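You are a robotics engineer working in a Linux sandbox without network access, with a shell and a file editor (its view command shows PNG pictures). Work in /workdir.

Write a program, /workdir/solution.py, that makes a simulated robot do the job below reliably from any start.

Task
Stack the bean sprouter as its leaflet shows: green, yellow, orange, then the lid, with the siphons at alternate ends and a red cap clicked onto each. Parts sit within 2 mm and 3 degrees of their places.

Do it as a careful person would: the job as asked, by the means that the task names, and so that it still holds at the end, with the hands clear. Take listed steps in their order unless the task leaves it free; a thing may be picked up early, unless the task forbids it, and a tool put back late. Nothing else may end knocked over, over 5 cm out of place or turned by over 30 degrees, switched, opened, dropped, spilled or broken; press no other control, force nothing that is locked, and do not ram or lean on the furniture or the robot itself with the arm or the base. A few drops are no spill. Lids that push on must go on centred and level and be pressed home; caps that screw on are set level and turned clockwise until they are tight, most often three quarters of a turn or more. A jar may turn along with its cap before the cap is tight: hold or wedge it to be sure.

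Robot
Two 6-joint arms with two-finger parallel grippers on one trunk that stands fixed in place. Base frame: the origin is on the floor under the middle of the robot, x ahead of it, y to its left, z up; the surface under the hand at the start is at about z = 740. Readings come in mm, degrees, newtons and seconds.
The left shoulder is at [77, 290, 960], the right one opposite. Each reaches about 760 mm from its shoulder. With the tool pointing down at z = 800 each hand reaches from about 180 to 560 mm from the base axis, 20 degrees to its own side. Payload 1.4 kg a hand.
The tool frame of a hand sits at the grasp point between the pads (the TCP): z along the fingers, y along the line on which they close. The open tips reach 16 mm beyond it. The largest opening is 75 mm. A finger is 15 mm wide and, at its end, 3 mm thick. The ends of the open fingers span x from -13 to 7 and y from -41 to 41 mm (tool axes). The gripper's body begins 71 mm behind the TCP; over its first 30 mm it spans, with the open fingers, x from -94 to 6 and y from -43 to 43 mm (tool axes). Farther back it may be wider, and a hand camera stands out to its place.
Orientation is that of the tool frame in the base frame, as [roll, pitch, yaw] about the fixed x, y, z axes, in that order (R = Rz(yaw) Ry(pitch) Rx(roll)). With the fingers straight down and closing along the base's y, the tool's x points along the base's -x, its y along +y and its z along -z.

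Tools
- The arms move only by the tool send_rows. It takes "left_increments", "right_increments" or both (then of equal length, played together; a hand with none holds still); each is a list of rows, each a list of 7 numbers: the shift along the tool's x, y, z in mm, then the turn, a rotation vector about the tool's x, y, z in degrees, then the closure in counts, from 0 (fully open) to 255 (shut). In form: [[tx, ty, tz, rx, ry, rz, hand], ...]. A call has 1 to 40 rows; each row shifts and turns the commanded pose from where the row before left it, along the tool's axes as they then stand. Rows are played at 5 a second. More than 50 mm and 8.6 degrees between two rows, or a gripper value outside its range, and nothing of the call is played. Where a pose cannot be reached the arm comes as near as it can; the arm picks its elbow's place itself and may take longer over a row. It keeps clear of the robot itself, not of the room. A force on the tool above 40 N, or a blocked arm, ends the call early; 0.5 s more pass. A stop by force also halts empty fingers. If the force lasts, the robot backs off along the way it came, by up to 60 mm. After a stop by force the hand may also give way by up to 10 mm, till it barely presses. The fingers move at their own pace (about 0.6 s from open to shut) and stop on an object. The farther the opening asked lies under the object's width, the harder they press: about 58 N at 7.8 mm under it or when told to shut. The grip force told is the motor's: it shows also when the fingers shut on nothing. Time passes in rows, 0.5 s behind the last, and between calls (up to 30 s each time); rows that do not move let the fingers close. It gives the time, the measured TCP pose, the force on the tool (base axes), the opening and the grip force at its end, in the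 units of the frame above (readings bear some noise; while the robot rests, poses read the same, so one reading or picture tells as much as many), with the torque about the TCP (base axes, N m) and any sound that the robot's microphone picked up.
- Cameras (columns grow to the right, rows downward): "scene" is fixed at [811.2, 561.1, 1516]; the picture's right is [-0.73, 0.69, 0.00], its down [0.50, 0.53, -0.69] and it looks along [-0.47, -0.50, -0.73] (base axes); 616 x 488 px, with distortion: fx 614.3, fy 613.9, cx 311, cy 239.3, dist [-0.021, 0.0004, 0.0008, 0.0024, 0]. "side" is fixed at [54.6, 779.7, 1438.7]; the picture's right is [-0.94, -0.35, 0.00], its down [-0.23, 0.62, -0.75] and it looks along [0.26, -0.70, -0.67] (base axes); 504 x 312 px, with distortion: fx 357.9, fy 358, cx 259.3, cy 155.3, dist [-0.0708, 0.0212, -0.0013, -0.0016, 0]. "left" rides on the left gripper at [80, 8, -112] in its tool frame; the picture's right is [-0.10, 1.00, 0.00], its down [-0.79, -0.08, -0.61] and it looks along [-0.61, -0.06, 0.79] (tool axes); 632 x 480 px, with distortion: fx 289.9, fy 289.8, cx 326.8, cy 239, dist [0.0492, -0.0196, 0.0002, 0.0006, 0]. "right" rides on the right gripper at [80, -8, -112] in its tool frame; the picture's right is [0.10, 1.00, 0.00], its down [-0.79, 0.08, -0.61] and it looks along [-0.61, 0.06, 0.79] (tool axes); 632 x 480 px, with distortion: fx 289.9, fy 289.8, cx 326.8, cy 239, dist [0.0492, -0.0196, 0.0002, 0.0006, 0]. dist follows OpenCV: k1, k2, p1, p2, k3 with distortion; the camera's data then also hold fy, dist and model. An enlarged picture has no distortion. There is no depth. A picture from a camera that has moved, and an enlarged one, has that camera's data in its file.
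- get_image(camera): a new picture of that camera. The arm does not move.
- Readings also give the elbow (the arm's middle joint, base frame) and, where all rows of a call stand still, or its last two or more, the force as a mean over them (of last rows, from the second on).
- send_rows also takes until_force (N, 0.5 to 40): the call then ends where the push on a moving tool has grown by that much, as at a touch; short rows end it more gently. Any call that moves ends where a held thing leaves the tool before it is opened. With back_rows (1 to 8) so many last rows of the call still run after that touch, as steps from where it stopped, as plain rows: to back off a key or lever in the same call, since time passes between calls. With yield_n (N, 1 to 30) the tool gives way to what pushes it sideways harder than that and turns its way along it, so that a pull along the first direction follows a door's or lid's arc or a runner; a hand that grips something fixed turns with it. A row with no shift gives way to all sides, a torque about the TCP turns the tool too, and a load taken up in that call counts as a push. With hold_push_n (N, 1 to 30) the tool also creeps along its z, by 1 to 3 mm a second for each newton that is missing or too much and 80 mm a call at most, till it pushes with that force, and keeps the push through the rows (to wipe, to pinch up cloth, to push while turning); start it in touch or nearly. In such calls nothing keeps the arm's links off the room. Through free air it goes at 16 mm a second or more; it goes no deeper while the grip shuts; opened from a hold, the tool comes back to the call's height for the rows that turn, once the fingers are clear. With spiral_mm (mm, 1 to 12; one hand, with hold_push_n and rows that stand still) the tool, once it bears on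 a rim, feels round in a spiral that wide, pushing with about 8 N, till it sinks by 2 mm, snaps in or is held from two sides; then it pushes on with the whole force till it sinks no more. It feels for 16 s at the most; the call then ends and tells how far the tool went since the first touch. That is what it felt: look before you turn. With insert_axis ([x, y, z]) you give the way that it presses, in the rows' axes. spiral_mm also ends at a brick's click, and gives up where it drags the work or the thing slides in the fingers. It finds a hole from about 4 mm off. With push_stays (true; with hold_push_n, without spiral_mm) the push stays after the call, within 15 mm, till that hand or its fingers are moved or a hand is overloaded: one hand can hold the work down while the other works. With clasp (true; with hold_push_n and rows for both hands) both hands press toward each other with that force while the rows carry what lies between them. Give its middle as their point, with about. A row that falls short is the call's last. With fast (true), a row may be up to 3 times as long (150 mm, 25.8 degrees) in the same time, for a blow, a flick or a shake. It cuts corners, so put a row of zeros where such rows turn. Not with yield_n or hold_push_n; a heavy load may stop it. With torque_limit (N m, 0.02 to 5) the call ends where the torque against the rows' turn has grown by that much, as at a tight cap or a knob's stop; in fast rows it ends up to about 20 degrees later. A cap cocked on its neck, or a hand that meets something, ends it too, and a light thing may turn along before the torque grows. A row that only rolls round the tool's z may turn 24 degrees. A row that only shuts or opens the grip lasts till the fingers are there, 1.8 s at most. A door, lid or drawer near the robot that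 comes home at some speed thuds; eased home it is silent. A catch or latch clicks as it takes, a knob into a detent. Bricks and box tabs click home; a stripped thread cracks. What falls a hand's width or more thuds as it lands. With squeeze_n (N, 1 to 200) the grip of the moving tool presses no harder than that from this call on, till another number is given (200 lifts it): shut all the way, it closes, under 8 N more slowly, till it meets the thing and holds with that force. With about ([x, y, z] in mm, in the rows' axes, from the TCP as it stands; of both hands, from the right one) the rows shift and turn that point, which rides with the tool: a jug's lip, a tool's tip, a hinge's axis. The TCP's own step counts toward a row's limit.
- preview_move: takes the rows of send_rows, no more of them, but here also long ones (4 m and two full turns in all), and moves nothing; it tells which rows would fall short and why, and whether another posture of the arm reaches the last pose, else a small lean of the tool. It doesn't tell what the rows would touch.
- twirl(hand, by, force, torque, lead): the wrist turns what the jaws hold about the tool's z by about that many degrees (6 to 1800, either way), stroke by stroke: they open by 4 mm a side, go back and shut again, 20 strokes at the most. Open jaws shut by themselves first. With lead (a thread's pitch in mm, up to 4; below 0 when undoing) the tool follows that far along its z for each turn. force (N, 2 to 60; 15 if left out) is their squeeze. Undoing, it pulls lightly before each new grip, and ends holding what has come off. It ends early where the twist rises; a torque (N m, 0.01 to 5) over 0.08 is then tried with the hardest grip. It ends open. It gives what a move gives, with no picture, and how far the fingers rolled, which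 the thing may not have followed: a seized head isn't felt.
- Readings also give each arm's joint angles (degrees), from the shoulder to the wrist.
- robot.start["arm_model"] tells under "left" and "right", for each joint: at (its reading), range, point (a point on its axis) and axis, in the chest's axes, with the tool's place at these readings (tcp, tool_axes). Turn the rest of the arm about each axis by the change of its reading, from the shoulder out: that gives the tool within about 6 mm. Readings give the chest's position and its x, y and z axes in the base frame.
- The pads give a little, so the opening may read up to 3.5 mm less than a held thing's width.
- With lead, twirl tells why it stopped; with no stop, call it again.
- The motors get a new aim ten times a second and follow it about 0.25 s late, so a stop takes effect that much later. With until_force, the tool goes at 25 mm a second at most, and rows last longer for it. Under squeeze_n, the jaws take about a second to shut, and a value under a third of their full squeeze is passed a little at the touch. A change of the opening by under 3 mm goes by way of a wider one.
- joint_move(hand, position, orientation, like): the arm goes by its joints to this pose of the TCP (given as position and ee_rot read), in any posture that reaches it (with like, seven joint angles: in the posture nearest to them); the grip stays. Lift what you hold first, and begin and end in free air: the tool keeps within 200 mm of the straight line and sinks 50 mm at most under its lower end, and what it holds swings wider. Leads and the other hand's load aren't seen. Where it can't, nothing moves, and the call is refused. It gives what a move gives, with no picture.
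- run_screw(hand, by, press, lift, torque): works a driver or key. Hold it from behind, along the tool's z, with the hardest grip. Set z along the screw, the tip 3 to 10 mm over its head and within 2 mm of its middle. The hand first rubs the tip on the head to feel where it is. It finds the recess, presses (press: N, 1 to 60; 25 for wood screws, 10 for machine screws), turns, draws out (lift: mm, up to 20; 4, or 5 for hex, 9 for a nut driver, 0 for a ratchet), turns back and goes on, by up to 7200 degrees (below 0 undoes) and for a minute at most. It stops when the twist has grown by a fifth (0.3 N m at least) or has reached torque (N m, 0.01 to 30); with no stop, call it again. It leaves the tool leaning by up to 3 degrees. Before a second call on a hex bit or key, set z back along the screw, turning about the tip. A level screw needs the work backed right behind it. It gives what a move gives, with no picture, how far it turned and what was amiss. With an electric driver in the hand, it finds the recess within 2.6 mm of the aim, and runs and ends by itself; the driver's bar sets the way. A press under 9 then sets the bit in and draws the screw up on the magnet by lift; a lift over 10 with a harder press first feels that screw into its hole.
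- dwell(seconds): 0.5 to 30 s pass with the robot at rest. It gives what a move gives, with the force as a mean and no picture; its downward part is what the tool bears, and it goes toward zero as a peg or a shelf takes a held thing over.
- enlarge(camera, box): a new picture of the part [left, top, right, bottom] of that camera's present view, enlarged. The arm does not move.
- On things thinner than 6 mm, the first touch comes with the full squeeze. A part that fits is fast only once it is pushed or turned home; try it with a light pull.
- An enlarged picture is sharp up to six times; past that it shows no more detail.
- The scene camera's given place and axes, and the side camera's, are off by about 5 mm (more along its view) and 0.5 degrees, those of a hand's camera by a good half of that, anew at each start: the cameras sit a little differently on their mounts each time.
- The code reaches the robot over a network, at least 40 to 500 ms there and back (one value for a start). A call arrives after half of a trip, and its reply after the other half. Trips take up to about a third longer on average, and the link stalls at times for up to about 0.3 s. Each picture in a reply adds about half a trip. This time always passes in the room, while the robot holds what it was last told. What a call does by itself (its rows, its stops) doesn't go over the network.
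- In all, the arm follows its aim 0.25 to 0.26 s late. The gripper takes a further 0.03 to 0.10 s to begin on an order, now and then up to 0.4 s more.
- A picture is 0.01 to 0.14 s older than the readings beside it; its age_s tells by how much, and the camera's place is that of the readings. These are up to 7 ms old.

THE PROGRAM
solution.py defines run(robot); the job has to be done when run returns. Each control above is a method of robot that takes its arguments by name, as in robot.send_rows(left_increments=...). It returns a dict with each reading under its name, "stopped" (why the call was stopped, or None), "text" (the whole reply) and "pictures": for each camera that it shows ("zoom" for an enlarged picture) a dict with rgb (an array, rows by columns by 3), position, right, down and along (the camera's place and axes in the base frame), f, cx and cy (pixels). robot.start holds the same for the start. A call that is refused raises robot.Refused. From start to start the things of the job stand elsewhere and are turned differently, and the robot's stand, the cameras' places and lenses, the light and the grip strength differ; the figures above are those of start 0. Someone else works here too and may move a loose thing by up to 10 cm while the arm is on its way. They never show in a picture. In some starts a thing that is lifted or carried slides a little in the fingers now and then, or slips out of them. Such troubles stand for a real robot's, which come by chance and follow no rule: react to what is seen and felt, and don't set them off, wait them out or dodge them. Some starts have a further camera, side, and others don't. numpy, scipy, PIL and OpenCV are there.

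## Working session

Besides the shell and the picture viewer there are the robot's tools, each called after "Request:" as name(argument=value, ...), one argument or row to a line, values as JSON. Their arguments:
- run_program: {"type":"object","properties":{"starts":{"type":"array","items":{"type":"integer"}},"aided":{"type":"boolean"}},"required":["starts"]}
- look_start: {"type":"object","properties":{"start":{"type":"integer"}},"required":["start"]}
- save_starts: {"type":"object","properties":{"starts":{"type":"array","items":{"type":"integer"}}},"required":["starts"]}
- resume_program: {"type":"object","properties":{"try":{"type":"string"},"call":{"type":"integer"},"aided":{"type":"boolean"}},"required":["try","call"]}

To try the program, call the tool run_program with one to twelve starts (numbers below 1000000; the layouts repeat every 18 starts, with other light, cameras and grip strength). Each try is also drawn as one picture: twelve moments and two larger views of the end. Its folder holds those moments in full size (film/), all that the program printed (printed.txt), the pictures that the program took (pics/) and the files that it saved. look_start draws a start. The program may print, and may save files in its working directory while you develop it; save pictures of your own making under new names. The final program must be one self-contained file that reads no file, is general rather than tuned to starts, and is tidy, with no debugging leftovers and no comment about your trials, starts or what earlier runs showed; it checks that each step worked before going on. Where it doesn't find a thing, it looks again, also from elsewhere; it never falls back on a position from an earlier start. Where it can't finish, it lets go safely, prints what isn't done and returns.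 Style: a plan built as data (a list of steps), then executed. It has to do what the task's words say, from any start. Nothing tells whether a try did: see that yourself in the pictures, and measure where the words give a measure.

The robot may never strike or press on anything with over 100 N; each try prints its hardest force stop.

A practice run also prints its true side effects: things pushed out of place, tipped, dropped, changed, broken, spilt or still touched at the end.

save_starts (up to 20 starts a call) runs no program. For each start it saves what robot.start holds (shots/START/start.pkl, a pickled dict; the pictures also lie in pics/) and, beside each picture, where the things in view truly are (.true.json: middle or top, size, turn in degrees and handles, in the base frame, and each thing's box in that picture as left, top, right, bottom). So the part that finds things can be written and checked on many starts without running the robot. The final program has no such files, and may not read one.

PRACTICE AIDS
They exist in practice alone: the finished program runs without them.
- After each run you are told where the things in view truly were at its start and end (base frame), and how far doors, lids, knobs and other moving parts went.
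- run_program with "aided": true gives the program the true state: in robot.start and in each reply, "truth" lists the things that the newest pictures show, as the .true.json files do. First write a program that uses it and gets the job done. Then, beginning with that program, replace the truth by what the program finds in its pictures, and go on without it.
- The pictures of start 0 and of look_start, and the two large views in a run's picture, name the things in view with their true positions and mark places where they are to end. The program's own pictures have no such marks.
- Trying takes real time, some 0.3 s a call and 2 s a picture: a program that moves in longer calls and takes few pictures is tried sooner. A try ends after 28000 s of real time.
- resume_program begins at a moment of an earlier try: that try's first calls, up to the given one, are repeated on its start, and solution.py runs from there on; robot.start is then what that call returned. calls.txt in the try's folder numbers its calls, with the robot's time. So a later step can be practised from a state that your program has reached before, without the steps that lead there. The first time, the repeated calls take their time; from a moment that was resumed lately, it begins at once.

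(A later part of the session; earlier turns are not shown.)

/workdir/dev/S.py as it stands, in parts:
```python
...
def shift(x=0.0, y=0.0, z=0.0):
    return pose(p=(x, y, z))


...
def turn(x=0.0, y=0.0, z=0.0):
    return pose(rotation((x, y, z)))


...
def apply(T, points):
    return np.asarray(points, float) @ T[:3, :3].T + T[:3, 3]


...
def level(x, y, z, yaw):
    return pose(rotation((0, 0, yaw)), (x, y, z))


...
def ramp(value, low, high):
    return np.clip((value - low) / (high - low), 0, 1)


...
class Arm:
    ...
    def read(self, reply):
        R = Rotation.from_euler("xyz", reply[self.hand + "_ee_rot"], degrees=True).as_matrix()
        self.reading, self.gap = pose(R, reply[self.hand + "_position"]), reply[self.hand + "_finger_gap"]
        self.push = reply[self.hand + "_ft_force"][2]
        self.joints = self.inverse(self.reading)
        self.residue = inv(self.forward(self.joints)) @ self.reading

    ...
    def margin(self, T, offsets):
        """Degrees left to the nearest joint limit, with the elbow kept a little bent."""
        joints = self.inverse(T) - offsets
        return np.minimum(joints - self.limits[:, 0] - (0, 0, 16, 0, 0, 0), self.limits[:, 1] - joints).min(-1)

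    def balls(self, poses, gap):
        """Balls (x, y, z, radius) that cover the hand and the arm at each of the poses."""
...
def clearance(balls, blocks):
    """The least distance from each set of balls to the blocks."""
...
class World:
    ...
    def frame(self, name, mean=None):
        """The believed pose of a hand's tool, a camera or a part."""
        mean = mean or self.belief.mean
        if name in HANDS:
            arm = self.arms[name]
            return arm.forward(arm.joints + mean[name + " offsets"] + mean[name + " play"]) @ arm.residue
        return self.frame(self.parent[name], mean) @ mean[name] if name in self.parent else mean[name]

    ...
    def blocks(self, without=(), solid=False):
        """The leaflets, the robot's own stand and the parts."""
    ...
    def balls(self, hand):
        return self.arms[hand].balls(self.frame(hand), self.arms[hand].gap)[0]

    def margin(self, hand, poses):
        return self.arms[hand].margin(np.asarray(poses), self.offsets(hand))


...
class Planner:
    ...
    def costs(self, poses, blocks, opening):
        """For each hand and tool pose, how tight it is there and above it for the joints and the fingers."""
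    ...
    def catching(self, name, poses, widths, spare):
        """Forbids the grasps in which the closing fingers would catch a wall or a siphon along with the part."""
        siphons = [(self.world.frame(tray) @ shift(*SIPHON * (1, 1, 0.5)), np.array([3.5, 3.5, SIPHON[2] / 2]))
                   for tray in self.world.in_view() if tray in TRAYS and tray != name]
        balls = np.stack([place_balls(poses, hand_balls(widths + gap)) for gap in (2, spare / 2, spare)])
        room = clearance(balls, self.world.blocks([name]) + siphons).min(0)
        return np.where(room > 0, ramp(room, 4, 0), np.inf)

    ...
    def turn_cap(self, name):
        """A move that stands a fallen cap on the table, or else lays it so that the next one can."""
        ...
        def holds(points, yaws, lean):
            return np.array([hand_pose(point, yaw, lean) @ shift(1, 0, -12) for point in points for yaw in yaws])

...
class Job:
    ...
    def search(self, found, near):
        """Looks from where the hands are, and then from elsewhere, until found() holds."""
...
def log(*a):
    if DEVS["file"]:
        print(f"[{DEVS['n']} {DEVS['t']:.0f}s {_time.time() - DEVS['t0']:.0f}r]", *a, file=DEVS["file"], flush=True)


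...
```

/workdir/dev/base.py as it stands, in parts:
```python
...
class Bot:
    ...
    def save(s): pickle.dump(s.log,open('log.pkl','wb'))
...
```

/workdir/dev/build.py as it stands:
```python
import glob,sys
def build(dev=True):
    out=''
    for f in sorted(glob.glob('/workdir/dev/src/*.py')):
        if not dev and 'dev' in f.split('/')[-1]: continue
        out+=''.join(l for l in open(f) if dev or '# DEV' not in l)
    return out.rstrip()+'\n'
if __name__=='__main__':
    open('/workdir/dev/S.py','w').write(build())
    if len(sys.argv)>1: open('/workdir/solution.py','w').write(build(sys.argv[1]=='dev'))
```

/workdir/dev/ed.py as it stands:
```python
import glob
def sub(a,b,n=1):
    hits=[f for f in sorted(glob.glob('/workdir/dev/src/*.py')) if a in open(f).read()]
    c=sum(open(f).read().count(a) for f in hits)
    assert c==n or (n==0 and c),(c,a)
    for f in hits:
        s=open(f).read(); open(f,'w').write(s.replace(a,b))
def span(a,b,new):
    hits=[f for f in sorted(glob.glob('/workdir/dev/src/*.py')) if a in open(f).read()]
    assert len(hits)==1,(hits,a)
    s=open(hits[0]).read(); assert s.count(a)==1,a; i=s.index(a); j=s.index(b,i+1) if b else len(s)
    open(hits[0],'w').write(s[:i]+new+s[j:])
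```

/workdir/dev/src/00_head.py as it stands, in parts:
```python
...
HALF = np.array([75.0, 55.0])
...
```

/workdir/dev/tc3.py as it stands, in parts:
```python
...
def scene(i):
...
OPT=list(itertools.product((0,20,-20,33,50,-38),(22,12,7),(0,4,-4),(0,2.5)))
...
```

```bash
cd /workdir/dev && for s in 9003 9006; do n=$(./lg 55_$s | grep -n "orange on yellow" | head -1 | sed 's/.*:\([0-9]*\) PRINT.*/\1/'); ./lg 55_$s $n 99999 "fit#|  rows|route|watch|preview|leaflet|missing" | head -30; done; ./lg 55_9005 | grep -B12 -A6 "was stopped"
```

```text
609 sits orange [0 0 0.2] [-0.2 0] true [431 76 872] -88 tilt 0 err [11 -3.8 -0.5] true [431 76 836] 92 tilt 0 err [11.3 -3.8 -0.5]
609 stack green [-0.3 -0.4] t[0 0] e[-0.3 -0.4] yellow [-0.5 -0.3] t[0 0] e[-0.5 -0.3] orange [-0.5 -0.2] t[0 0] e[-0.5 -0.2]
609 PRINT orange on yellow: 0 mm and 0.2 degrees off
612 PRINT cap onto orange: no grasp brings cap 1 nearer to its place
644 loosened orange side orange
644 loosened vote 0.1
668 loosened orange side orange
668 loosened vote 0.06
669 loosened left offsets left orange
669 loosened orange left orange
669 loosened vote 0.12
669 loosened left offsets left lid
669 loosened lid left lid
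669 loosened vote 0.1
675 loosened orange scene orange
675 loosened vote 0.08
676 loosened orange side orange
676 loosened vote 0.07
698 loosened right offsets right lid
698 loosened vote 0.05
723 PRINT cap onto orange: can't find cap 1
744 loosened left offsets left lid
744 loosened vote 0.05
779 loosened orange side orange
779 loosened vote 0.07
780 loosened left offsets left lid
780 loosened lid left lid
780 loosened vote 0.12
785 loosened orange scene orange
785 loosened vote 0.08
566 sits orange [0.3 0 0.4] [-0.3 0] true [534 99 872] -159 tilt 0 err [8.9 -3.6 0.4] true [534 99 836] 21 tilt 0 err [9.2 -3.6 0.4]
566 stack green [0.5 -0.3] t[1 0] e[-0.5 -0.3] yellow [1.2 0.1] t[1 0] e[0.2 0.1] orange [0.9 0.2] t[1 0] e[-0.1 0.2]
566 PRINT orange on yellow: 0.3 mm and 0.4 degrees off
569 PRINT cap onto orange: no grasp brings cap 3 nearer to its place
701 PRINT cap onto orange: can't find cap 3
727 loosened orange side orange
727 loosened vote 0.08
818 PRINT cap onto orange: can't find cap 3
818 PRINT Giving up: too many attempts
818 PRINT Not done: cap onto orange
818 PRINT Not done: lid onto orange
648 route right 68 35
652 route left 33 38
660 grasp miss [0 0.6 -0.4 -0.1 0.2 0]
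664 watch right [309 341 344]
670 route left 38 45
683 cap rests [(90 120 [0.94 0 0.73 0.79]) (90 120 [0.93 0 0.73 0.77]) (90 -60 [0.59 0 0.99 0.46]) (90 -60 [0.58 0 0.99 0.46])] true [339 88 748] -149 tilt 88 err [1.9 -1
685 loosened orange scene orange
685 loosened vote 0.07
685 MOVE cap 3 left cost 3.1 base None grasp [-8.6 0 19.5] lean 50 q [31 25 144 -25 71 -24] [2 32 145 2 54 93] to [296.1 154.8 740.3] off [1 -0.3 0.2 -0.8 2.6 1.9]
685 watch right [282 290 298]
686 route right 34 19
691 route left 36 37
698 PRINT cap onto orange: the left hand was stopped: stopped in row 1 (left hand): the force on the tool passed its limit at 40 N (the readings are from after the stop);
702 loosened left offsets left lid
702 loosened lid left lid
702 loosened vote 0.05
704 loosened lid scene lid
704 loosened vote 0.24
704 MOVE cap 3 left cost 4.3 base None grasp [-8.5 0 19.5] lean 50 q [31 25 144 -25 71 -24] [2 32 145 2 54 92] to [296.1 155.3 740.3] off [0.4 -1.1 1.2 -1.1 2.2 1.2]
```

View /workdir/runs/055_start9003/film.png

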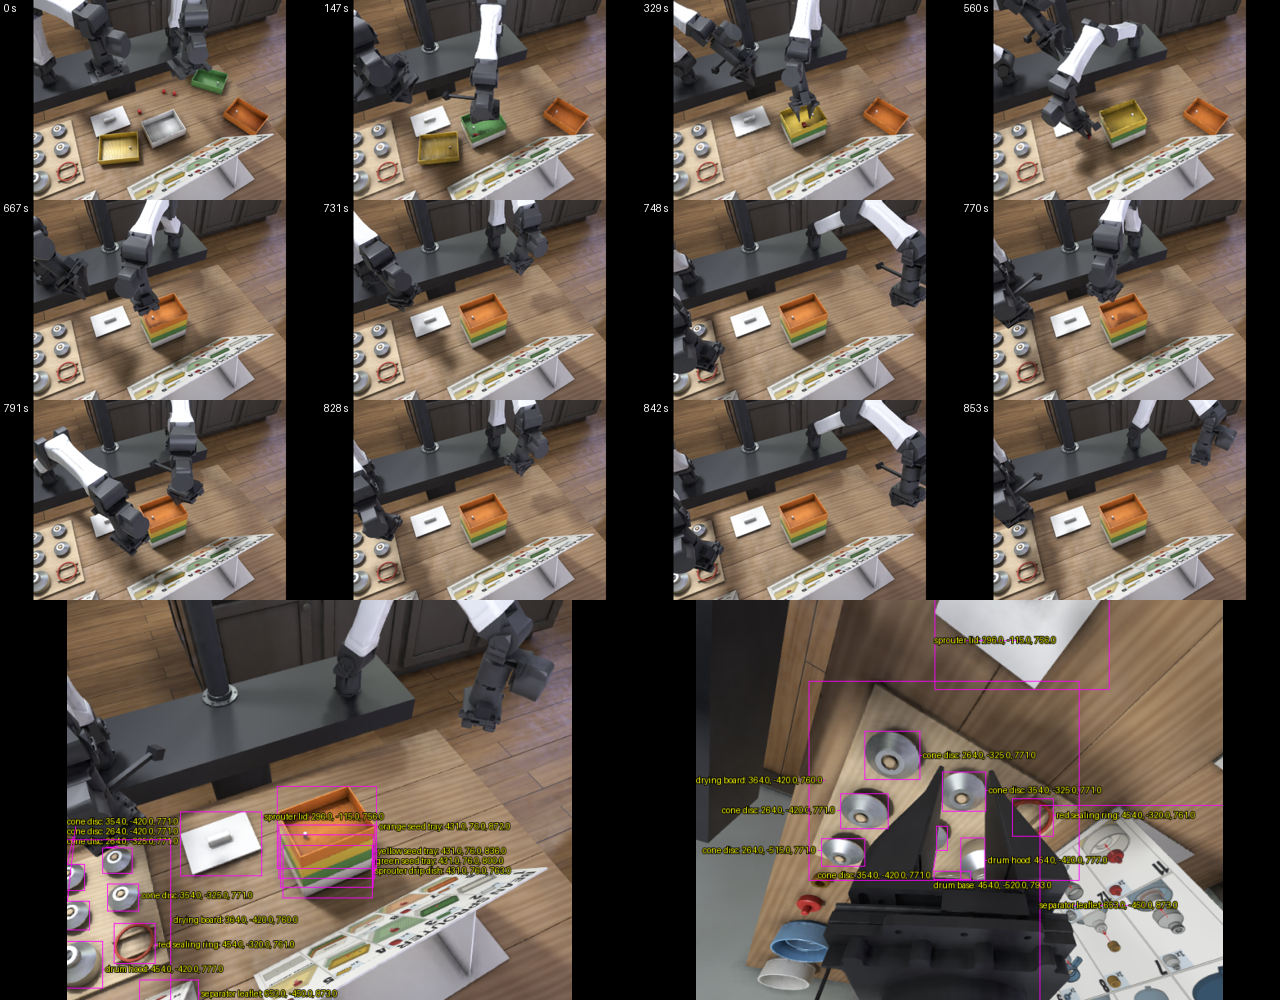

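```bash
cd /workdir/dev && for s in 9003 9006; do W=260 ./lg 55_$s 0 400 "fit#|  rows|route|watch|preview|leaflet|missing|loosened| miss |enter|stack" | head -14 | tail -11; done; ./lg 55_9005 690 702 "zzz"; for s in 1 2 3 4 5 6; do ./lg 55_900$s | grep "MOVE cap" | grep None | cut -c1-80; echo; done
```

```text
19 MOVE green left cost 0.7 base dish grasp [-1.5 -53.5 37] lean 0 q [-17 24 126 30 90 26] [39 41 88 52 90 -49] to [438 76.8 778.1] off [-0.4 -1.6 0.8 -2 -0.6 1.9]
57 sits green [0.8 0.2 0.2] [0.4 0.6] true [432 77 800] -88 tilt 0 err [9.9 -1.6 0.4] true [431 76 763] 92 tilt 0 err [10.5 -1.2 0.1]
61 sits green [0.7 0 0.1] [0.3 0.6] true [432 77 800] -88 tilt 0 err [9.8 -1.5 0.2] true [431 76 763] 92 tilt 0 err [10.5 -1.1 0.2]
61 PRINT green on dish: 0.7 mm and 0.1 degrees off
64 MOVE cap 1 left cost 1.9 base green grasp [1.1 1.1 23] lean 0 q [55 40 103 37 90 -80] [30 50 71 59 90 91] to [443 33 789.9] off [0.1 -1 1 -2.9 0.2 2.2]
100 FUMBLE 1 1
100 PRINT cap onto green: cap 1 has left the fingers
105 cap rests [(90 -121 [0.9 0.54 0.83 0]) (90 -121 [0.9 0.54 0.83 0]) (90 58 [0.55 0.45 0.55 0]) (90 58 [0.54 0.45 0.54 0])] true [469 30 798] 147 tilt 88 err [10.7 -2.8 -1.2]
107 MOVE cap 3 left cost 2.1 base green grasp [-1.3 -0.8 23] lean 0 q [16 22 135 22 90 46] [30 50 71 58 90 91] to [444.5 32.2 789.7] off [-0.1 -0.8 0.7 -3.2 -0.6 1.8]
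167 sits green [1 0.2 0.1] [0.4 0.7] true [432 77 800] -88 tilt 0 err [11.2 -3.2 -0.1] true [431 76 763] 92 tilt 0 err [11.8 -2.9 -0.3]
171 sits green [0.8 0 0.1] [0.3 0.5] true [432 77 800] -88 tilt 0 err [11.1 -3.3 -0.3] true [431 76 763] 92 tilt 0 err [11.8 -2.8 -0.3]
20 MOVE green left cost 1.2 base dish grasp [2.9 -53.5 36.6] lean 10 q [4 37 104 41 80 -98] [18 55 61 56 96 38] to [538.6 96.8 778.1] off [0.4 -1 0.6 -1.8 -0.2 3.6]
68 reconsidered 0.46
79 sits green [0.4 0.3 0.5] [-0.1 0.4] true [533 100 800] -159 tilt 0 err [7.3 -3.6 0.5] true [533 99 763] -159 tilt 0 err [7.3 -2.9 0.1]
83 sits green [0.4 0 0.2] [-0.1 0.3] true [533 100 800] -159 tilt 0 err [7.4 -3.5 0.3] true [533 99 763] -159 tilt 0 err [7.5 -2.8 0.3]
83 PRINT green on dish: 0.4 mm and 0.2 degrees off
86 MOVE cap 1 left cost 2.3 base green grasp [0.4 1.4 23] lean 0 q [43 59 67 54 90 -62] [22 55 63 63 90 102] to [501.2 81.9 790.2] off [0 -0.8 1 -2.3 -0.5 3]
123 FUMBLE 1 1
123 PRINT cap onto green: cap 1 has left the fingers
128 cap rests [(90 -161 [0.66 0 0.44 0.65]) (90 -161 [0.65 0 0.44 0.66]) (90 19 [0.69 0 0.24 0.51]) (90 19 [0.69 0 0.24 0.5])] true [479 81 798] 109 tilt 88 err [7.1 -3.9 1.4]
130 MOVE cap 1 left cost 18.6 base None grasp [-12 0 12] lean 90 q [24 65 43 72 90 43] [36 35 112 33 90 -84] to [365.7 121 751] off [0 -0.8 0.8 -2.4 -0.3 3.2]
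170 cap rests [(90 61 [0.76 1.2 0.96 0]) (90 61 [0.77 1.19 0.91 0]) (90 -119 [0.89 0.82 0.55 0]) (90 -119 [0.89 0.81 0.55 0])] true [365 131 748] -30 tilt 88 err [7.8 -1.2 -0.3]
691 route left 36 37
692 rows left 37 [334.7 95.1 791.6] F [0.5 -0.1 1.8] gap 37.6 
693 fit#1505 left cap sup 0.98 seen 1.00 sur 1.7 sc 7.1 d [1.3 -0.4 -2.4 -0.2 -0.3 0.1] true [339 88 748] -149 tilt 88 err [3.4 -3.6 -2.1]
694 rows left 3 [335.8 93.3 779.6] F [-1.8 1 0.9] gap 37.6 
695 fit#1506 left cap sup 0.98 seen 1.00 sur 1.6 sc 7.2 d [0.3 1 -1.4 0 -0.2 0.2] true [339 88 748] -149 tilt 88 err [1.7 -3.7 -1.3]
696 rows left 6 [333.1 93.3 754.7] F [-4.8 4.3 13.6] gap 37.5 
697 rows left 1 [333.4 93.4 753.9] F [-12.8 10.5 26.3] gap 37.5 
698 rows left 1 [332.9 93.2 755.1] F [-4.4 3.9 10.4] gap 37.5 stopped in row 1 (left hand): the force on the tool passed its limit at 40 N (the readings are from after th
698 PRINT cap onto orange: the left hand was stopped: stopped in row 1 (left hand): the force on the tool passed its limit at 40 N (the readings are from after the stop);
699 rows left 1 [333.1 93.2 755.1] F [-3.5 4.5 10.1] gap 37.6 
701 rows left 5 [333.7 93.8 788.9] F [1.4 -0.6 -1.3] gap 37.6 
702 fit#1507 left lid sup 0.71 seen 0.97 sur 0.9 sc 1.3 d [-1.2 -1.2 -0.1 0 0 0.1] true [282 -13 756] 70 tilt 0 err [2.1 -2.7 -0.3]
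702 fit#1508 left cap sup 0.92 seen 1.00 sur 1.1 sc 1.7 d [0.4 0.7 -0.8 0.1 0.1 0] true [339 88 748] -149 tilt 88 err [1.5 -2.9 -1.4]
702 fit#1509 left lid sup 0.67 seen 0.96 sur 1.5 sc 1.3 d [-0.5 -0.3 -0.3 0 0 0] true [282 -13 756] 70 tilt 0 err [1.5 -1.8 -0.4]
702 fit#1510 left lid sup 0.82 seen 0.96 sur 1.5 sc 1.3 d [-7.8 -1 -1.1 -0.4 -0.6 0.4] true [282 -13 756] 70 tilt 0 err [-0.6 -9.1 -1.3]
702 loosened left offsets left lid
702 loosened lid left lid
702 fit#1511 left lid sup 0.81 seen 0.96 sur 0.2 sc 1.3 d [-0.4 -0.1 -0.2 0 0 0] true [282 -13 756] 70 tilt 0 err [-1.9 -9.5 -0.3]
702 fit#1512 left cap sup 0.90 seen 1.00 sur 0.6 sc 1.7 d [0.4 1.6 0 0.2 0 0.1] true [339 88 748] -149 tilt 88 err [0.2 -2.7 -1.4]
702 loosened vote 0.05
116 MOVE cap 2 left cost 16.6 base None grasp [-14.2 0 15.1] lean 57 q [31 61 52
360 MOVE cap 3 right cost 21.9 base None grasp [-12 0 12] lean 90 q [33 52 60 68
529 MOVE cap 3 right cost 9.1 base None grasp [-8.5 -2.2 19.2] lean 51 q [35 30 
610 MOVE cap 3 right cost 8.3 base None grasp [-11 0 19.5] lean 50 q [32 27 100 
627 MOVE cap 3 left cost 8 base None grasp [-11 0 19.5] lean 50 q [47 56 48 56 1

136 MOVE cap 2 left cost 20.8 base None grasp [3.9 -7.5 2.4] lean 140 q [28 61 5
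171 MOVE cap 2 right cost 3.5 base None grasp [-8.5 0 19.5] lean 50 q [46 60 70 
379 MOVE cap 3 left cost 24 base None grasp [1.9 8.3 2.5] lean 140 q [18 57 54 4
731 MOVE cap 3 left cost 3 base None grasp [-10.3 0 17.3] lean 54 q [37 46 113 2
805 MOVE cap 3 left cost 27.1 base None grasp [-8.5 -8.5 11] lean 90 q [24 35 88
845 MOVE cap 3 right cost 3.9 base None grasp [-10.3 0 17.2] lean 54 q [61 84 31

298 MOVE cap 2 left cost 6.1 base None grasp [-8.6 0 19.5] lean 50 q [35 28 109 
409 MOVE cap 2 right cost 8.1 base None grasp [-11 0 19.5] lean 50 q [42 44 81 2
456 MOVE cap 2 right cost 3 base None grasp [-10.3 0 17.2] lean 54 q [13 72 56 6

134 MOVE cap 2 left cost 7.7 base None grasp [-11 0 19.5] lean 50 q [22 45 86 31
337 MOVE cap 1 right cost 34 base None grasp [-13.4 4.4 13.5] lean 80 q [42 46 7
375 MOVE cap 1 left cost 2.8 base None grasp [-8.5 0 19.5] lean 50 q [47 30 128 
596 MOVE cap 3 left cost 30.6 base None grasp [-14.5 0 8] lean 90 q [29 47 61 72
634 MOVE cap 3 left cost 3 base None grasp [-8.5 0 19.5] lean 50 q [24 29 132 -8

180 MOVE cap 3 left cost 10.5 base None grasp [-11 0 19.5] lean 50 q [20 31 113 
214 MOVE cap 3 left cost 14.5 base None grasp [-0.3 4.8 -0.1] lean 152 q [1 31 1
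248 MOVE cap 3 right cost 6.1 base None grasp [-8.6 0 19.5] lean 50 q [57 53 87 
443 MOVE cap 1 left cost 12.6 base None grasp [-14.2 0 15] lean 57 q [26 23 109 
645 MOVE cap 3 left cost 24 base None grasp [-12 0 12] lean 90 q [22 47 61 72 90
685 MOVE cap 3 left cost 3.1 base None grasp [-8.6 0 19.5] lean 50 q [31 25 144 
704 MOVE cap 3 left cost 4.3 base None grasp [-8.5 0 19.5] lean 50 q [31 25 144 
768 MOVE cap 3 left cost 21.9 base None grasp [-7 2.5 1.5] lean 138 q [41 27 144
809 MOVE cap 3 left cost 4 base None grasp [-11.1 0 15.7] lean 62 q [45 44 111 4

130 MOVE cap 1 left cost 18.6 base None grasp [-12 0 12] lean 90 q [24 65 43 72 
171 MOVE cap 1 left cost 2.5 base None grasp [-10.3 0 17.3] lean 54 q [7 53 98 4
```

```bash
cd /workdir/dev && W=260 ./lg 55_9006 300 560 "fit#|  rows|route|watch|preview|leaflet|missing|loosened| miss |enter|stack|sits" | tail -7; python3 - <<'EOF'
s=open('tc3.py').read()
s=s[:s.index('OPT=')]+'''OPT=list(itertools.product((0,20,-20,33,50),(12,7),(0,4,-4),(0,2.5,4),(0,12,-12,20,-20)))
def case(i):
    w,p,L=scene(i); T=w.frame('cap 1'); blocks=w.blocks(['cap 1']); middle,axis=apply(T,(0,0,11)),T[:3,2]
    h=math.degrees(math.atan2(axis[1],axis[0])); Y=np.array([level(*middle,h+y) for y in range(0,360,15)])
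    picks=np.vstack([shift(z=z)@Y@turn(x=roll)@turn(y=180-lean)@shift(1+x,0,-12) for lean,spare,x,z,roll in OPT]); spare=np.repeat(np.array(OPT)[:,1],24)
    askew=np.minimum(np.abs(picks[:,:3,1]@axis),1); widths=21*askew+16*np.sqrt(1-askew**2)
    return np.isfinite((p.costs(picks,blocks,widths+spare)+p.catching('cap 1',picks,widths,spare)).min(0)).reshape(-1,24)
if __name__=='__main__':
    with Pool(2) as P_: R=np.array(P_.map(case,range(180)))
    np.save('tc3.npy',R); O=np.array(OPT)
    for sp in (12,7):
      for x in (0,4):
        for z in (2.5,4):
          for r in (0,12,20):
            m=(O[:,1]>=sp)&(np.abs(O[:,2])<=x)&(O[:,3]<=z)&(np.abs(O[:,4])<=r)
            ok=R[:,m].any((1,2)); print(sp,x,z,r,'none',(~ok[:108]).sum(),'/108',(~ok[108:]).sum(),'/72')
'''
open('tc3.py','w').write(s)
EOF
time OMP_NUM_THREADS=1 python3 tc3.py
```

```text
489 siphon orange 1
489 MOVE orange left cost 1.6 base yellow grasp [4.1 -53.5 36] lean 20 q [15 16 137 26 110 88] [20 44 65 56 103 39] to [542.5 95.8 850] off [-0.3 -0.4 0 -2.1 -0.9 2.9]
526 reconsidered -0.02
532 reconsidered 0.02
537 reconsidered -0.01
545 reconsidered 0.0
551 reconsidered -0.05
12 0 2.5 0 none 18 /108 28 /72
12 0 2.5 12 none 14 /108 25 /72
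12 0 2.5 20 none 14 /108 25 /72
12 0 4 0 none 9 /108 27 /72
12 0 4 12 none 8 /108 24 /72
12 0 4 20 none 8 /108 24 /72
12 4 2.5 0 none 8 /108 22 /72
12 4 2.5 12 none 6 /108 16 /72
12 4 2.5 20 none 6 /108 16 /72
12 4 4 0 none 6 /108 15 /72
12 4 4 12 none 5 /108 12 /72
12 4 4 20 none 4 /108 12 /72
7 0 2.5 0 none 7 /108 25 /72
7 0 2.5 12 none 5 /108 23 /72
7 0 2.5 20 none 5 /108 23 /72
7 0 4 0 none 6 /108 22 /72
7 0 4 12 none 3 /108 21 /72
7 0 4 20 none 3 /108 21 /72
7 4 2.5 0 none 4 /108 18 /72
7 4 2.5 12 none 3 /108 15 /72
7 4 2.5 20 none 3 /108 15 /72
7 4 4 0 none 3 /108 11 /72
7 4 4 12 none 3 /108 11 /72
7 4 4 20 none 3 /108 11 /72
real	5m1.938s
user	8m52.161s
sys	0m8.392s
```

```bash
cd /workdir/dev && python3 - <<'EOF'
from ed import sub
sub('def costs(self, poses, blocks, opening):','def costs(self, poses, blocks, opening, least=2.0):')
sub('tight = 3 * ramp(margin[able], 25, 3) ** 3 + 3 * ramp(room, 14, 2) ** 2','tight = 3 * ramp(margin[able], 25, 3) ** 3 + 3 * ramp(room, 14, 2) ** 2 + 40 * ramp(room, 2, -2)')
sub('np.where(room > 2, tight','np.where(room > least, tight')
sub('picking = self.costs(picks, blocks, widths + spare) + widths','picking = self.costs(picks, blocks, widths + spare, BRUSH) + widths')
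sub('''NARROW = 7.0  # spare opening to take a cap that has fallen into a tight spot
''','''NARROW = 7.0  # spare opening to take a cap that has fallen into a tight spot
BRUSH = -1.5  # least clearance there: the tapered fingers may brush a wall
''')
sub('holds([middle + (0, 0, up)], ways, lean)','holds([middle + (0, 0, max(up, abs(lean) / 20))], ways, lean)')
sub('''            if norm((self.world.frame(hand) - T)[:3, 3] * (1, 1, 0.7)) < tolerance:
                return''','''            if norm((self.world.frame(hand) - T)[:3, 3] * (1, 1, 0.7)) < tolerance or self.world.arms[hand].push > 20:
                return''')
EOF
cat > tc2.py <<'EOF'
from tc3 import *
def case(i):
    w,p,L=scene(i); m=p.turn_cap('cap 1'); P=apply(L,np.array([(0,y,z) for y in (-8,8) for z in (0,21)]))
    room=clearance(w.arms[m.hand].balls(w.frame('cap 1')@m.grasp,m.width+m.spare),w.blocks(['cap 1']))[0]
    return i,apply(L,(0,0,10.5))[:2].round(),round(math.degrees(math.atan2(L[1,2],L[0,2]))),(HALF-3-np.abs(P[:,:2]).max(0)).round(),round(float(m.cost),1),round(float(m.width)),round(float(room),1)
with Pool(2) as P_: R=P_.map(case,range(int(sys.argv[1]),int(sys.argv[2])))
for x in R:
    if np.isinf(x[4]): print(*x)
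print(len(R),'inf',sum(np.isinf(x[4]) for x in R),'room<2',sorted(x[6] for x in R if np.isfinite(x[4]) and x[6]<2))
EOF
python3 build.py dev; time OMP_NUM_THREADS=1 python3 tc2.py 0 180
cd .. && python3 - <<'EOF'
import glob,re,numpy as np
F=[]
for f in glob.glob('runs/05[0-5]*_start*/log.txt'):
    for l in open(f):
        m=re.search(r'rows .* F \[ *(\S+) +(\S+) +([-\d.]+) *\] gap ([\d.]+)',l)
        if m and float(m.group(4))>22 and float(m.group(4))<45: F.append(float(m.group(3)))
print(len(F),np.percentile(F,[1,50,90,99,99.9,100]))
EOF
```

```text
22 [59. 43.] 172 [2. 0.] inf 16 -3.6
24 [ 54. -41.] -178 [7. 3.] inf 16 -14.0
110 [47. 44.] -179 [15.  0.] inf 16 -13.2
111 [61. 35.] -73 [0. 5.] inf 16 -2.1
124 [-64. -38.] -91 [0. 4.] inf 16 3.7
145 [ 61. -30.] 75 [ 0. 10.] inf 16 0.2
148 [-59. -33.] -128 [0. 6.] inf 16 -5.6
151 [ 60. -26.] -112 [ 0. 13.] inf 16 0.4
162 [-63.  37.] 87 [0. 4.] inf 16 3.7
163 [-62. -37.] -80 [0. 3.] inf 16 3.7
167 [-60. -36.] 114 [0. 3.] inf 16 -1.6
180 inf 11 room<2 [0.4, 0.7, 1.1, 1.2, 1.2, 1.3, 1.5, 1.5, 1.5, 1.5, 1.5, 1.6, 1.7, 1.9, 1.9, 1.9, 1.9, 1.9, 1.9]
839 [-2.3     0.6     1.8    10.162  19.0932 26.3   ]
real	3m13.059s
user	5m55.494s
sys	0m1.899s
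```

```bash
cd /workdir && python3 - <<'EOF'
import glob,re,numpy as np
M=[];A=[]
for f in glob.glob('runs/0[345]*_start*/log.txt'):
    F=[];prev=''
    for l in open(f):
        m=re.search(r'rows .* F \[ *(\S+) +(\S+) +([-\d.]+) *\] gap ([\d.]+)',l)
        if m and 'route' in prev: F.append(float(m.group(3)))
        prev=l
    if F: M.append(np.median(F)); A+=F
print(len(M),np.percentile(M,[0,50,100]),np.percentile(A,[0,0.1,1,50,99,99.9,100]))
EOF
```

```text
103 [-0.6  0.2  0.7] [-3.6 -3.3 -2.6  0.2  2.1  2.5 10.2]
```

Request:
run_program(
  starts=[9003,9006,9007,9008,9009,9010],
  aided=true,
)

```text
start 9003: the program ran to its end; ended at 607 s after 630 calls; force stops 0; side effects: none; picture: runs/056_start9003/film.png
truly, at the start (base frame, mm): sprouter drip dish middle [431.0, 76.0, 763.0], turned 92.0 degrees; green seed tray middle [273.0, 393.0, 762.0], turned 43.0 degrees; yellow seed tray middle [443.0, -117.0, 762.0], turned 73.0 degrees; orange seed tray middle [520.0, 419.0, 762.0], turned -157.0 degrees; sprouter lid middle [296.0, -115.0, 756.0], turned -89.0 degrees; siphon cap middle [272.0, 204.0, 750.0], turned 0.0 degrees; siphon cap middle [241.0, 164.0, 750.0], turned -29.0 degrees; siphon cap middle [304.0, 18.0, 750.0], turned 106.0 degrees; cone disc middle [264.0, -325.0, 771.0], turned -90.0 degrees; cone disc middle [354.0, -325.0, 771.0], turned -90.0 degrees; sprouter leaflet middle [671.0, 80.0, 873.0], turned -85.0 degrees; red sealing ring middle [454.0, -320.0, 761.0], turned -90.0 degrees; cone disc middle [264.0, -420.0, 771.0], turned -90.0 degrees; cone disc middle [354.0, -420.0, 771.0], turned -90.0 degrees; drying board middle [364.0, -420.0, 760.0], turned -90.0 degrees
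truly, at the end (base frame, mm): sprouter drip dish middle [432.0, 76.0, 763.0], turned 92.0 degrees; green seed tray middle [432.0, 76.0, 800.0], turned -87.0 degrees; yellow seed tray middle [432.0, 76.0, 836.0], turned 93.0 degrees; orange seed tray middle [433.0, 77.0, 872.0], turned -87.0 degrees; sprouter lid middle [296.0, -115.0, 756.0], turned -89.0 degrees; cone disc middle [264.0, -325.0, 771.0], turned -90.0 degrees; cone disc middle [354.0, -325.0, 771.0], turned -90.0 degrees; red sealing ring middle [454.0, -320.0, 761.0], turned -90.0 degrees; cone disc middle [264.0, -420.0, 771.0], turned -90.0 degrees; cone disc middle [354.0, -420.0, 771.0], turned -90.0 degrees; drying board middle [364.0, -420.0, 760.0], turned -90.0 degrees; drum hood middle [454.0, -420.0, 777.0], turned -90.0 degrees; white parting disc middle [354.0, -515.0, 781.0], turned -90.0 degrees; cone disc middle [264.0, -515.0, 771.0], turned -90.0 degrees; drum base middle [454.0, -520.0, 793.0], turned -90.0 degrees; separator leaflet middle [653.0, -450.0, 873.0], turned -90.0 degrees
green on dish: 0.2 mm and 0.0 degrees off
cap onto green: cap 1 has left the fingers
cap on green: clicked
yellow on green: 0.8 mm and 0.1 degrees off
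cap onto yellow: cap 3 has left the fingers
cap on yellow: clicked
orange on yellow: 0.5 mm and 0.2 degrees off
cap onto orange: no grasp brings cap 3 nearer to its place
cap onto orange: can't find cap 3
cap onto orange: can't find cap 3
Giving up: too many attempts
Not done: cap onto orange
Not done: lid onto orange

start 9006: the program ran to its end; ended at 750 s after 831 calls; force stops 0; side effects: none; picture: runs/056_start9006/film.png
truly, at the start (base frame, mm): sprouter drip dish middle [533.0, 99.0, 763.0], turned -159.0 degrees; green seed tray middle [382.0, 299.0, 762.0], turned 79.0 degrees; yellow seed tray middle [572.0, -232.0, 762.0], turned 26.0 degrees; orange seed tray middle [608.0, 293.0, 762.0], turned -17.0 degrees; sprouter lid middle [383.0, -233.0, 756.0], turned 82.0 degrees; siphon cap middle [416.0, 16.0, 750.0], turned -111.0 degrees; siphon cap middle [459.0, -65.0, 750.0], turned 95.0 degrees; siphon cap middle [506.0, -59.0, 750.0], turned -46.0 degrees; cone disc middle [364.0, -425.0, 771.0], turned -90.0 degrees; cone disc middle [454.0, -425.0, 771.0], turned -90.0 degrees; cone disc middle [364.0, -520.0, 771.0], turned -90.0 degrees; red sealing ring middle [554.0, -420.0, 761.0], turned -90.0 degrees; cone disc middle [454.0, -520.0, 771.0], turned -90.0 degrees; drying board middle [464.0, -520.0, 760.0], turned -90.0 degrees; drum hood middle [554.0, -520.0, 777.0], turned -90.0 degrees; cone disc middle [364.0, -615.0, 771.0], turned -90.0 degrees
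truly, at the end (base frame, mm): sprouter drip dish middle [533.0, 99.0, 763.0], turned -159.0 degrees; green seed tray middle [534.0, 99.0, 800.0], turned -159.0 degrees; yellow seed tray middle [533.0, 99.0, 836.0], turned 21.0 degrees; orange seed tray middle [533.0, 98.0, 872.0], turned -159.0 degrees; sprouter lid middle [383.0, -233.0, 756.0], turned 82.0 degrees; cone disc middle [364.0, -425.0, 771.0], turned -90.0 degrees; cone disc middle [454.0, -425.0, 771.0], turned -90.0 degrees; cone disc middle [364.0, -520.0, 771.0], turned -90.0 degrees; red sealing ring middle [554.0, -420.0, 761.0], turned -90.0 degrees; cone disc middle [454.0, -520.0, 771.0], turned -90.0 degrees; drying board middle [464.0, -520.0, 760.0], turned -90.0 degrees; drum hood middle [554.0, -520.0, 777.0], turned -90.0 degrees; cone disc middle [364.0, -615.0, 771.0], turned -90.0 degrees; white parting disc middle [454.0, -615.0, 781.0], turned -90.0 degrees
green on dish: 0.6 mm and 0.0 degrees off
cap onto green: cap 1 has left the fingers
cap on green: clicked
yellow on green: 0.4 mm and 0.1 degrees off
cap onto yellow: cap 3 has left the fingers
cap on yellow: clicked
orange on yellow: 0.2 mm and 0.0 degrees off
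cap onto orange: no grasp brings cap 3 nearer to its place
cap onto orange: can't find cap 3
cap onto orange: can't find cap 3
Giving up: too many attempts
Not done: cap onto orange
Not done: lid onto orange

start 9007: the program ran to its end; ended at 955 s after 1049 calls; force stops 0; side effects: none; picture: runs/056_start9007/film.png
truly, at the start (base frame, mm): sprouter drip dish middle [504.0, -66.0, 763.0], turned -14.0 degrees; green seed tray middle [375.0, 230.0, 762.0], turned -95.0 degrees; yellow seed tray middle [580.0, -236.0, 762.0], turned -9.0 degrees; orange seed tray middle [535.0, 212.0, 762.0], turned -88.0 degrees; sprouter lid middle [353.0, -317.0, 756.0], turned 91.0 degrees; siphon cap middle [336.0, 70.0, 750.0], turned -157.0 degrees; siphon cap middle [340.0, 24.0, 750.0], turned -123.0 degrees; siphon cap middle [358.0, -150.0, 750.0], turned 54.0 degrees; cone disc middle [364.0, -475.0, 771.0], turned -90.0 degrees; cone disc middle [454.0, -475.0, 771.0], turned -90.0 degrees; cone disc middle [364.0, -570.0, 771.0], turned -90.0 degrees; red sealing ring middle [554.0, -470.0, 761.0], turned -90.0 degrees; cone disc middle [454.0, -570.0, 771.0], turned -90.0 degrees; drying board middle [464.0, -570.0, 760.0], turned -90.0 degrees
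truly, at the end (base frame, mm): sprouter drip dish middle [504.0, -66.0, 763.0], turned -14.0 degrees; green seed tray middle [505.0, -66.0, 800.0], turned 166.0 degrees; yellow seed tray middle [504.0, -66.0, 836.0], turned -14.0 degrees; orange seed tray middle [504.0, -66.0, 872.0], turned 166.0 degrees; sprouter lid middle [504.0, -66.0, 902.0], turned 166.0 degrees; siphon cap middle [463.0, -55.0, 873.0], turned 179.0 degrees; sprouter leaflet middle [776.0, 44.0, 873.0], turned -89.0 degrees
green on dish: 0.1 mm and 0.1 degrees off
cap onto green: cap 1 has left the fingers
cap on green: clicked
yellow on green: 0.3 mm and 0.0 degrees off
cap onto yellow: cap 2 not seen where expected
cap onto yellow: cap 2 has left the fingers
cap onto yellow: cap 2 not seen where expected
cap onto yellow: cap 2 not seen where expected
cap onto yellow: cap 2 not seen where expected
cap onto yellow: cap 2 not seen where expected
cap onto yellow: cap 2 not seen where expected
cap on yellow: clicked
orange on yellow: 0.5 mm and 0.1 degrees off
cap onto orange: cap 3 has left the fingers
cap on orange: clicked
lid on orange: 0.3 mm and 0.0 degrees off
The sprouter is stacked.

start 9008: the program ran to its end; ended at 1006 s after 793 calls; force stops 0; side effects: none; picture: runs/056_start9008/film.png
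truly, at the start (base frame, mm): sprouter drip dish middle [449.0, 173.0, 763.0], turned -104.0 degrees; green seed tray middle [214.0, 423.0, 762.0], turned 79.0 degrees; yellow seed tray middle [435.0, -130.0, 762.0], turned -147.0 degrees; orange seed tray middle [414.0, 382.0, 762.0], turned 32.0 degrees; sprouter lid middle [230.0, -25.0, 756.0], turned 100.0 degrees; siphon cap middle [238.0, 224.0, 750.0], turned -39.0 degrees; siphon cap middle [233.0, 124.0, 750.0], turned 172.0 degrees; siphon cap middle [227.0, 179.0, 750.0], turned -49.0 degrees; cone disc middle [304.0, -325.0, 771.0], turned -90.0 degrees; cone disc middle [214.0, -325.0, 771.0], turned -90.0 degrees; sprouter leaflet middle [648.0, 178.0, 873.0], turned -89.0 degrees; red sealing ring middle [404.0, -320.0, 761.0], turned -90.0 degrees
truly, at the end (base frame, mm): sprouter drip dish middle [449.0, 173.0, 763.0], turned -104.0 degrees; green seed tray middle [449.0, 173.0, 800.0], turned 77.0 degrees; yellow seed tray middle [449.0, 173.0, 836.0], turned -103.0 degrees; orange seed tray middle [449.0, 172.0, 872.0], turned 76.0 degrees; sprouter lid middle [449.0, 172.0, 902.0], turned -104.0 degrees; siphon cap middle [459.0, 214.0, 801.0], turned -36.0 degrees; siphon cap middle [439.0, 132.0, 837.0], turned -133.0 degrees; siphon cap middle [459.0, 213.0, 873.0], turned -42.0 degrees; sprouter leaflet middle [648.0, 178.0, 873.0], turned -89.0 degrees; red sealing ring middle [404.0, -320.0, 761.0], turned -90.0 degrees; cone disc middle [304.0, -325.0, 771.0], turned -90.0 degrees
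green on dish: 0.5 mm and 0.0 degrees off
cap onto green: cap 2 has left the fingers
cap on green: clicked
yellow on green: 0.3 mm and 0.1 degrees off
cap onto yellow: cap 1 has left the fingers
cap on yellow: clicked
orange on yellow: 0.2 mm and 0.2 degrees off
cap onto orange: cap 2 has left the fingers
cap on orange: clicked
lid on orange: 0.1 mm and 0.1 degrees off
The sprouter is stacked.

start 9009: the program ran to its end; ended at 1137 s after 796 calls; force stops 0; side effects: none; picture: runs/056_start9009/film.png
truly, at the start (base frame, mm): sprouter drip dish middle [410.0, 157.0, 763.0], turned -43.0 degrees; green seed tray middle [325.0, 363.0, 762.0], turned 102.0 degrees; yellow seed tray middle [448.0, -45.0, 762.0], turned -95.0 degrees; orange seed tray middle [495.0, 403.0, 762.0], turned 88.0 degrees; sprouter lid middle [300.0, -81.0, 756.0], turned 96.0 degrees; siphon cap middle [209.0, 350.0, 750.0], turned 172.0 degrees; siphon cap middle [281.0, 218.0, 750.0], turned 142.0 degrees; siphon cap middle [240.0, 151.0, 750.0], turned 91.0 degrees; cone disc middle [264.0, -275.0, 771.0], turned -90.0 degrees; cone disc middle [354.0, -275.0, 771.0], turned -90.0 degrees; red sealing ring middle [454.0, -270.0, 761.0], turned -90.0 degrees; cone disc middle [264.0, -370.0, 771.0], turned -90.0 degrees; cone disc middle [354.0, -370.0, 771.0], turned -90.0 degrees; drying board middle [364.0, -370.0, 760.0], turned -90.0 degrees; drum hood middle [454.0, -370.0, 777.0], turned -90.0 degrees; sprouter leaflet middle [687.0, 169.0, 873.0], turned -91.0 degrees
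truly, at the end (base frame, mm): sprouter drip dish middle [410.0, 157.0, 763.0], turned -44.0 degrees; green seed tray middle [411.0, 157.0, 800.0], turned 136.0 degrees; yellow seed tray middle [411.0, 157.0, 836.0], turned -44.0 degrees; orange seed tray middle [410.0, 157.0, 872.0], turned 136.0 degrees; sprouter lid middle [410.0, 157.0, 902.0], turned 136.0 degrees; siphon cap middle [441.0, 128.0, 837.0], turned 173.0 degrees; siphon cap middle [380.0, 186.0, 801.0], turned 29.0 degrees; siphon cap middle [380.0, 186.0, 873.0], turned -32.0 degrees; cone disc middle [354.0, -275.0, 771.0], turned -90.0 degrees; red sealing ring middle [454.0, -270.0, 761.0], turned -90.0 degrees; cone disc middle [264.0, -275.0, 771.0], turned -90.0 degrees; sprouter leaflet middle [687.0, 169.0, 873.0], turned -91.0 degrees; drum hood middle [454.0, -370.0, 777.0], turned -90.0 degrees; cone disc middle [354.0, -370.0, 771.0], turned -90.0 degrees
green on dish: 0.4 mm and 0.1 degrees off
cap onto green: cap 2 has left the fingers
cap on green: clicked
yellow on green: 0.1 mm and 0.0 degrees off
cap onto yellow: cap 1 has left the fingers
cap onto yellow: cap 1 has left the fingers
cap on yellow: clicked
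orange on yellow: 0.9 mm and 0.0 degrees off
cap onto orange: cap 1 has left the fingers
cap on orange: clicked
lid onto orange: lid has left the fingers
lid on orange: 0.7 mm and 0.1 degrees off
The sprouter is stacked.

start 9010: the program ran to its end; ended at 876 s after 892 calls; force stops 0; side effects: none; picture: runs/056_start9010/film.png
truly, at the start (base frame, mm): sprouter drip dish middle [427.0, 63.0, 763.0], turned 180.0 degrees; green seed tray middle [334.0, 262.0, 762.0], turned 79.0 degrees; yellow seed tray middle [525.0, -178.0, 762.0], turned -71.0 degrees; orange seed tray middle [529.0, 297.0, 762.0], turned -156.0 degrees; sprouter lid middle [327.0, -147.0, 756.0], turned -66.0 degrees; siphon cap middle [453.0, 156.0, 750.0], turned -48.0 degrees; siphon cap middle [313.0, 33.0, 750.0], turned -14.0 degrees; siphon cap middle [256.0, -1.0, 750.0], turned 45.0 degrees; cone disc middle [314.0, -375.0, 771.0], turned -90.0 degrees; cone disc middle [404.0, -375.0, 771.0], turned -90.0 degrees; red sealing ring middle [504.0, -370.0, 761.0], turned -90.0 degrees; cone disc middle [314.0, -470.0, 771.0], turned -90.0 degrees; cone disc middle [404.0, -470.0, 771.0], turned -90.0 degrees; drying board middle [414.0, -470.0, 760.0], turned -90.0 degrees; drum hood middle [504.0, -470.0, 777.0], turned -90.0 degrees; cone disc middle [314.0, -565.0, 771.0], turned -90.0 degrees
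truly, at the end (base frame, mm): sprouter drip dish middle [427.0, 63.0, 763.0], turned 180.0 degrees; green seed tray middle [427.0, 64.0, 800.0], turned 180.0 degrees; yellow seed tray middle [427.0, 64.0, 836.0], turned -1.0 degrees; orange seed tray middle [427.0, 64.0, 872.0], turned 179.0 degrees; sprouter lid middle [427.0, 63.0, 902.0], turned 0.0 degrees; siphon cap middle [385.0, 64.0, 873.0], turned -100.0 degrees; cone disc middle [404.0, -375.0, 771.0], turned -90.0 degrees; cone disc middle [314.0, -375.0, 771.0], turned -90.0 degrees; sprouter leaflet middle [761.0, 72.0, 873.0], turned -83.0 degrees; red sealing ring middle [504.0, -370.0, 761.0], turned -90.0 degrees
green onto dish: green not seen where expected
green on dish: 0.8 mm and 0.1 degrees off
cap onto green: cap 3 has left the fingers
cap on green: clicked
yellow on green: 0.5 mm and 0.1 degrees off
cap onto yellow: cap 1 has left the fingers
cap on yellow: clicked
orange on yellow: 0.5 mm and 0.0 degrees off
cap onto orange: cap 2 has left the fingers
cap on orange: clicked
lid on orange: 0.7 mm and 0.2 degrees off
The sprouter is stacked.
```

```bash
cd /workdir/dev && for s in 9003 9006 9007; do W=230 ./lg 56_$s 0 900 "fit#|  rows|route|watch|preview|leaflet|loosened| miss |enter|stack|sits|reconsid" | grep -A$([ $s = 9007 ] && echo 24 || echo 5) "onto yellow: cap . has left"; echo; done
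```

```text
268 PRINT cap onto yellow: cap 3 has left the fingers
273 cap rests [(0 3 [0.93 0.15 0.75 0]) (90 -87 [0.44 0.17 0.4 0]) (90 93 [0.35 0.16 0.26 0])] true [473 128 836] -16 tilt 180 err [11 -3.4 0.3]
275 MOVE cap 2 left cost 1.8 base yellow grasp [0 1.5 23] lean 0 q [43 22 137 22 90 -47] [32 38 84 58 90 -86] to [441.6 114.7 825.5] off [0.1 -0.7 0.8 -3.3 -0.1 2.3]
348 PRINT cap on yellow: clicked
351 MOVE orange left cost 2.3 base yellow grasp [73.5 -4.1 36] lean 20 q [-15 42 95 41 70 -82] [40 44 65 55 103 40] to [443.2 73.4 849.5] off [0.1 -0.7 0.7 -3.2 0 2.2]
401 PRINT orange on yellow: 0.5 mm and 0.2 degrees off

337 PRINT cap onto yellow: cap 3 has left the fingers
342 cap rests [(90 83 [0.85 0.11 0.91 0]) (90 82 [0.83 0.1 0.91 0]) (90 -97 [0.6 0.29 0.6 0]) (90 -97 [0.62 0.26 0.6 0])] true [597 82 834] 174 tilt 88 err [11 -5.7 -1.4]
344 MOVE cap 2 left cost 4.3 base yellow grasp [-5.1 1.4 21.2] lean 30 q [45 58 71 24 104 26] [20 50 66 34 88 -4] to [581.4 109.4 826.2] off [-0.1 -0.2 0.1 -2.1 -0.4 2.9]
417 MOVE yellow left cost 1.8 base green grasp [-73.5 2.9 36.6] lean 10 q [30 50 61 61 84 -39] [30 50 62 61 84 -39] to [542.2 95.2 814.1] off [0.2 -0.1 0 -1.9 -0.4 2.8]
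468 PRINT cap on yellow: clicked
471 MOVE orange left cost 5.1 base None grasp [-73.5 -1.5 37] lean 0 q [-7 64 54 63 90 65] [-3 39 100 41 90 -22] to [387.4 267.1 740] off [0.2 -0.2 0.1 -2.2 -0.2 3]

379 PRINT cap onto yellow: cap 2 has left the fingers
384 cap rests [(90 88 [0.75 0 0.71 0.74]) (90 -93 [0.47 0 0.96 0.45]) (90 -92 [0.46 0 0.97 0.44])] true [545 -94 834] -180 tilt 88 err [19.1 12.8 -1.1]
386 MOVE cap 2 left cost 26 base None grasp [-9.4 2.5 20.5] lean 42 q [30 63 49 29 56 -35] [58 72 50 25 130 45] to [473.8 -168.5 748.5] off [-1.7 0.8 -1.5 0.5 0.3 1.3]
402 PRINT cap onto yellow: cap 2 not seen where expected
410 cap rests [(90 88 [0.62 0.41 0 0.3]) (90 -92 [0.37 0.59 0 0.31]) (90 -92 [0.34 0.6 0 0.3]) (90 88 [0.61 0.42 0 0.19])] true [545 -94 834] -180 tilt 88 err [18.2 13.6 -0.1]
412 MOVE cap 2 left cost 27 base None grasp [-9.5 2.5 20.5] lean 42 q [30 63 50 28 56 -35] [55 65 68 0 109 16] to [470.1 -197.7 748.5] off [-1.9 1.1 -1.7 0.7 0.5 1.5]
425 PRINT cap onto yellow: cap 2 not seen where expected
433 cap rests [(90 88 [0.68 0.42 0 0.44]) (90 88 [0.67 0.45 0 0.41]) (90 -92 [0.4 0.63 0 0.3]) (90 -92 [0.4 0.63 0 0.29])] true [545 -94 834] -180 tilt 88 err [17.9 13.9 0]
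435 MOVE cap 2 left cost 28.3 base None grasp [-9.5 2.5 20.5] lean 42 q [30 63 50 28 56 -35] [55 65 68 0 109 16] to [470.2 -197.7 748.5] off [-1.8 1.2 -1.8 0.7 0.4 1.5]
447 PRINT cap onto yellow: cap 2 not seen where expected
455 cap rests [(90 88 [0.69 0.45 0 0.43]) (90 88 [0.69 0.4 0 0.43]) (90 -86 [0.41 0.64 0 0.31]) (90 -92 [0.4 0.65 0 0.3])] true [545 -94 834] -180 tilt 88 err [17.8 13.8 -0.1]
457 MOVE cap 2 left cost 29.4 base None grasp [-9.5 2.5 20.5] lean 42 q [30 63 50 29 56 -35] [58 72 50 25 130 46] to [472.9 -167.9 748.5] off [-2 1.2 -1.8 0.8 0.4 1.4]
469 PRINT cap onto yellow: cap 2 not seen where expected
477 cap rests [(90 88 [0.68 0.4 0 0.41]) (90 88 [0.67 0.4 0 0.41]) (90 -92 [0.4 0.59 0 0.31]) (90 -92 [0.4 0.59 0 0.3])] true [545 -94 834] -180 tilt 88 err [17.7 13.9 0]
479 MOVE cap 2 left cost 30.5 base None grasp [-9.4 2.5 20.5] lean 42 q [30 63 50 28 56 -35] [58 72 50 25 130 46] to [472.9 -167.8 748.5] off [-1.9 1.3 -1.9 0.9 0.3 1.4]
492 PRINT cap onto yellow: cap 2 not seen where expected
500 cap rests [(90 88 [0.67 0.43 0 0.46]) (90 88 [0.67 0.42 0 0.46]) (90 -84 [0.4 0.63 0 0.33]) (90 -92 [0.4 0.63 0 0.33])] true [545 -94 834] -180 tilt 88 err [17.7 14 -0.2]
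502 MOVE cap 2 right cost 31.4 base None grasp [-11.2 3.7 4.6] lean 118 q [20 49 68 36 70 -33] [7 43 99 34 57 -82] to [467.7 -199.4 749.4] off [0.5 -0.7 -0.1 -4.6 -1.6 5.6]
542 cap rests [(90 -88 [1.27 0 1 0]) (90 92 [0.91 0 0.59 0])] true [446 -207 748] -176 tilt 88 err [18.6 11.1 0]
544 MOVE cap 2 right cost 2.3 base None grasp [-10.6 0 19.5] lean 50 q [3 45 98 36 50 -87] [-3 56 88 38 54 86] to [487.8 -183.3 739.8] off [0.3 -1 0.4 -4 -1.4 4.8]
581 missing {'cap 2'}
588 missing {'cap 2'}
595 cap rests [(0 -126 [1 0.96 0.49 0]) (180 67 [0.59 0.55 0.32 0])] true [471 -196 750] 64 tilt 0 err [19.7 11.1 1.1]
598 missing set()
598 MOVE cap 2 right cost 4.2 base yellow grasp [-3.7 -3.7 21.2] lean 30 q [11 39 108 7 74 -30] [25 49 68 33 87 -6] to [561.9 -63.3 825.8] off [0.7 -1.1 0 -4.1 -0.8 5]
```

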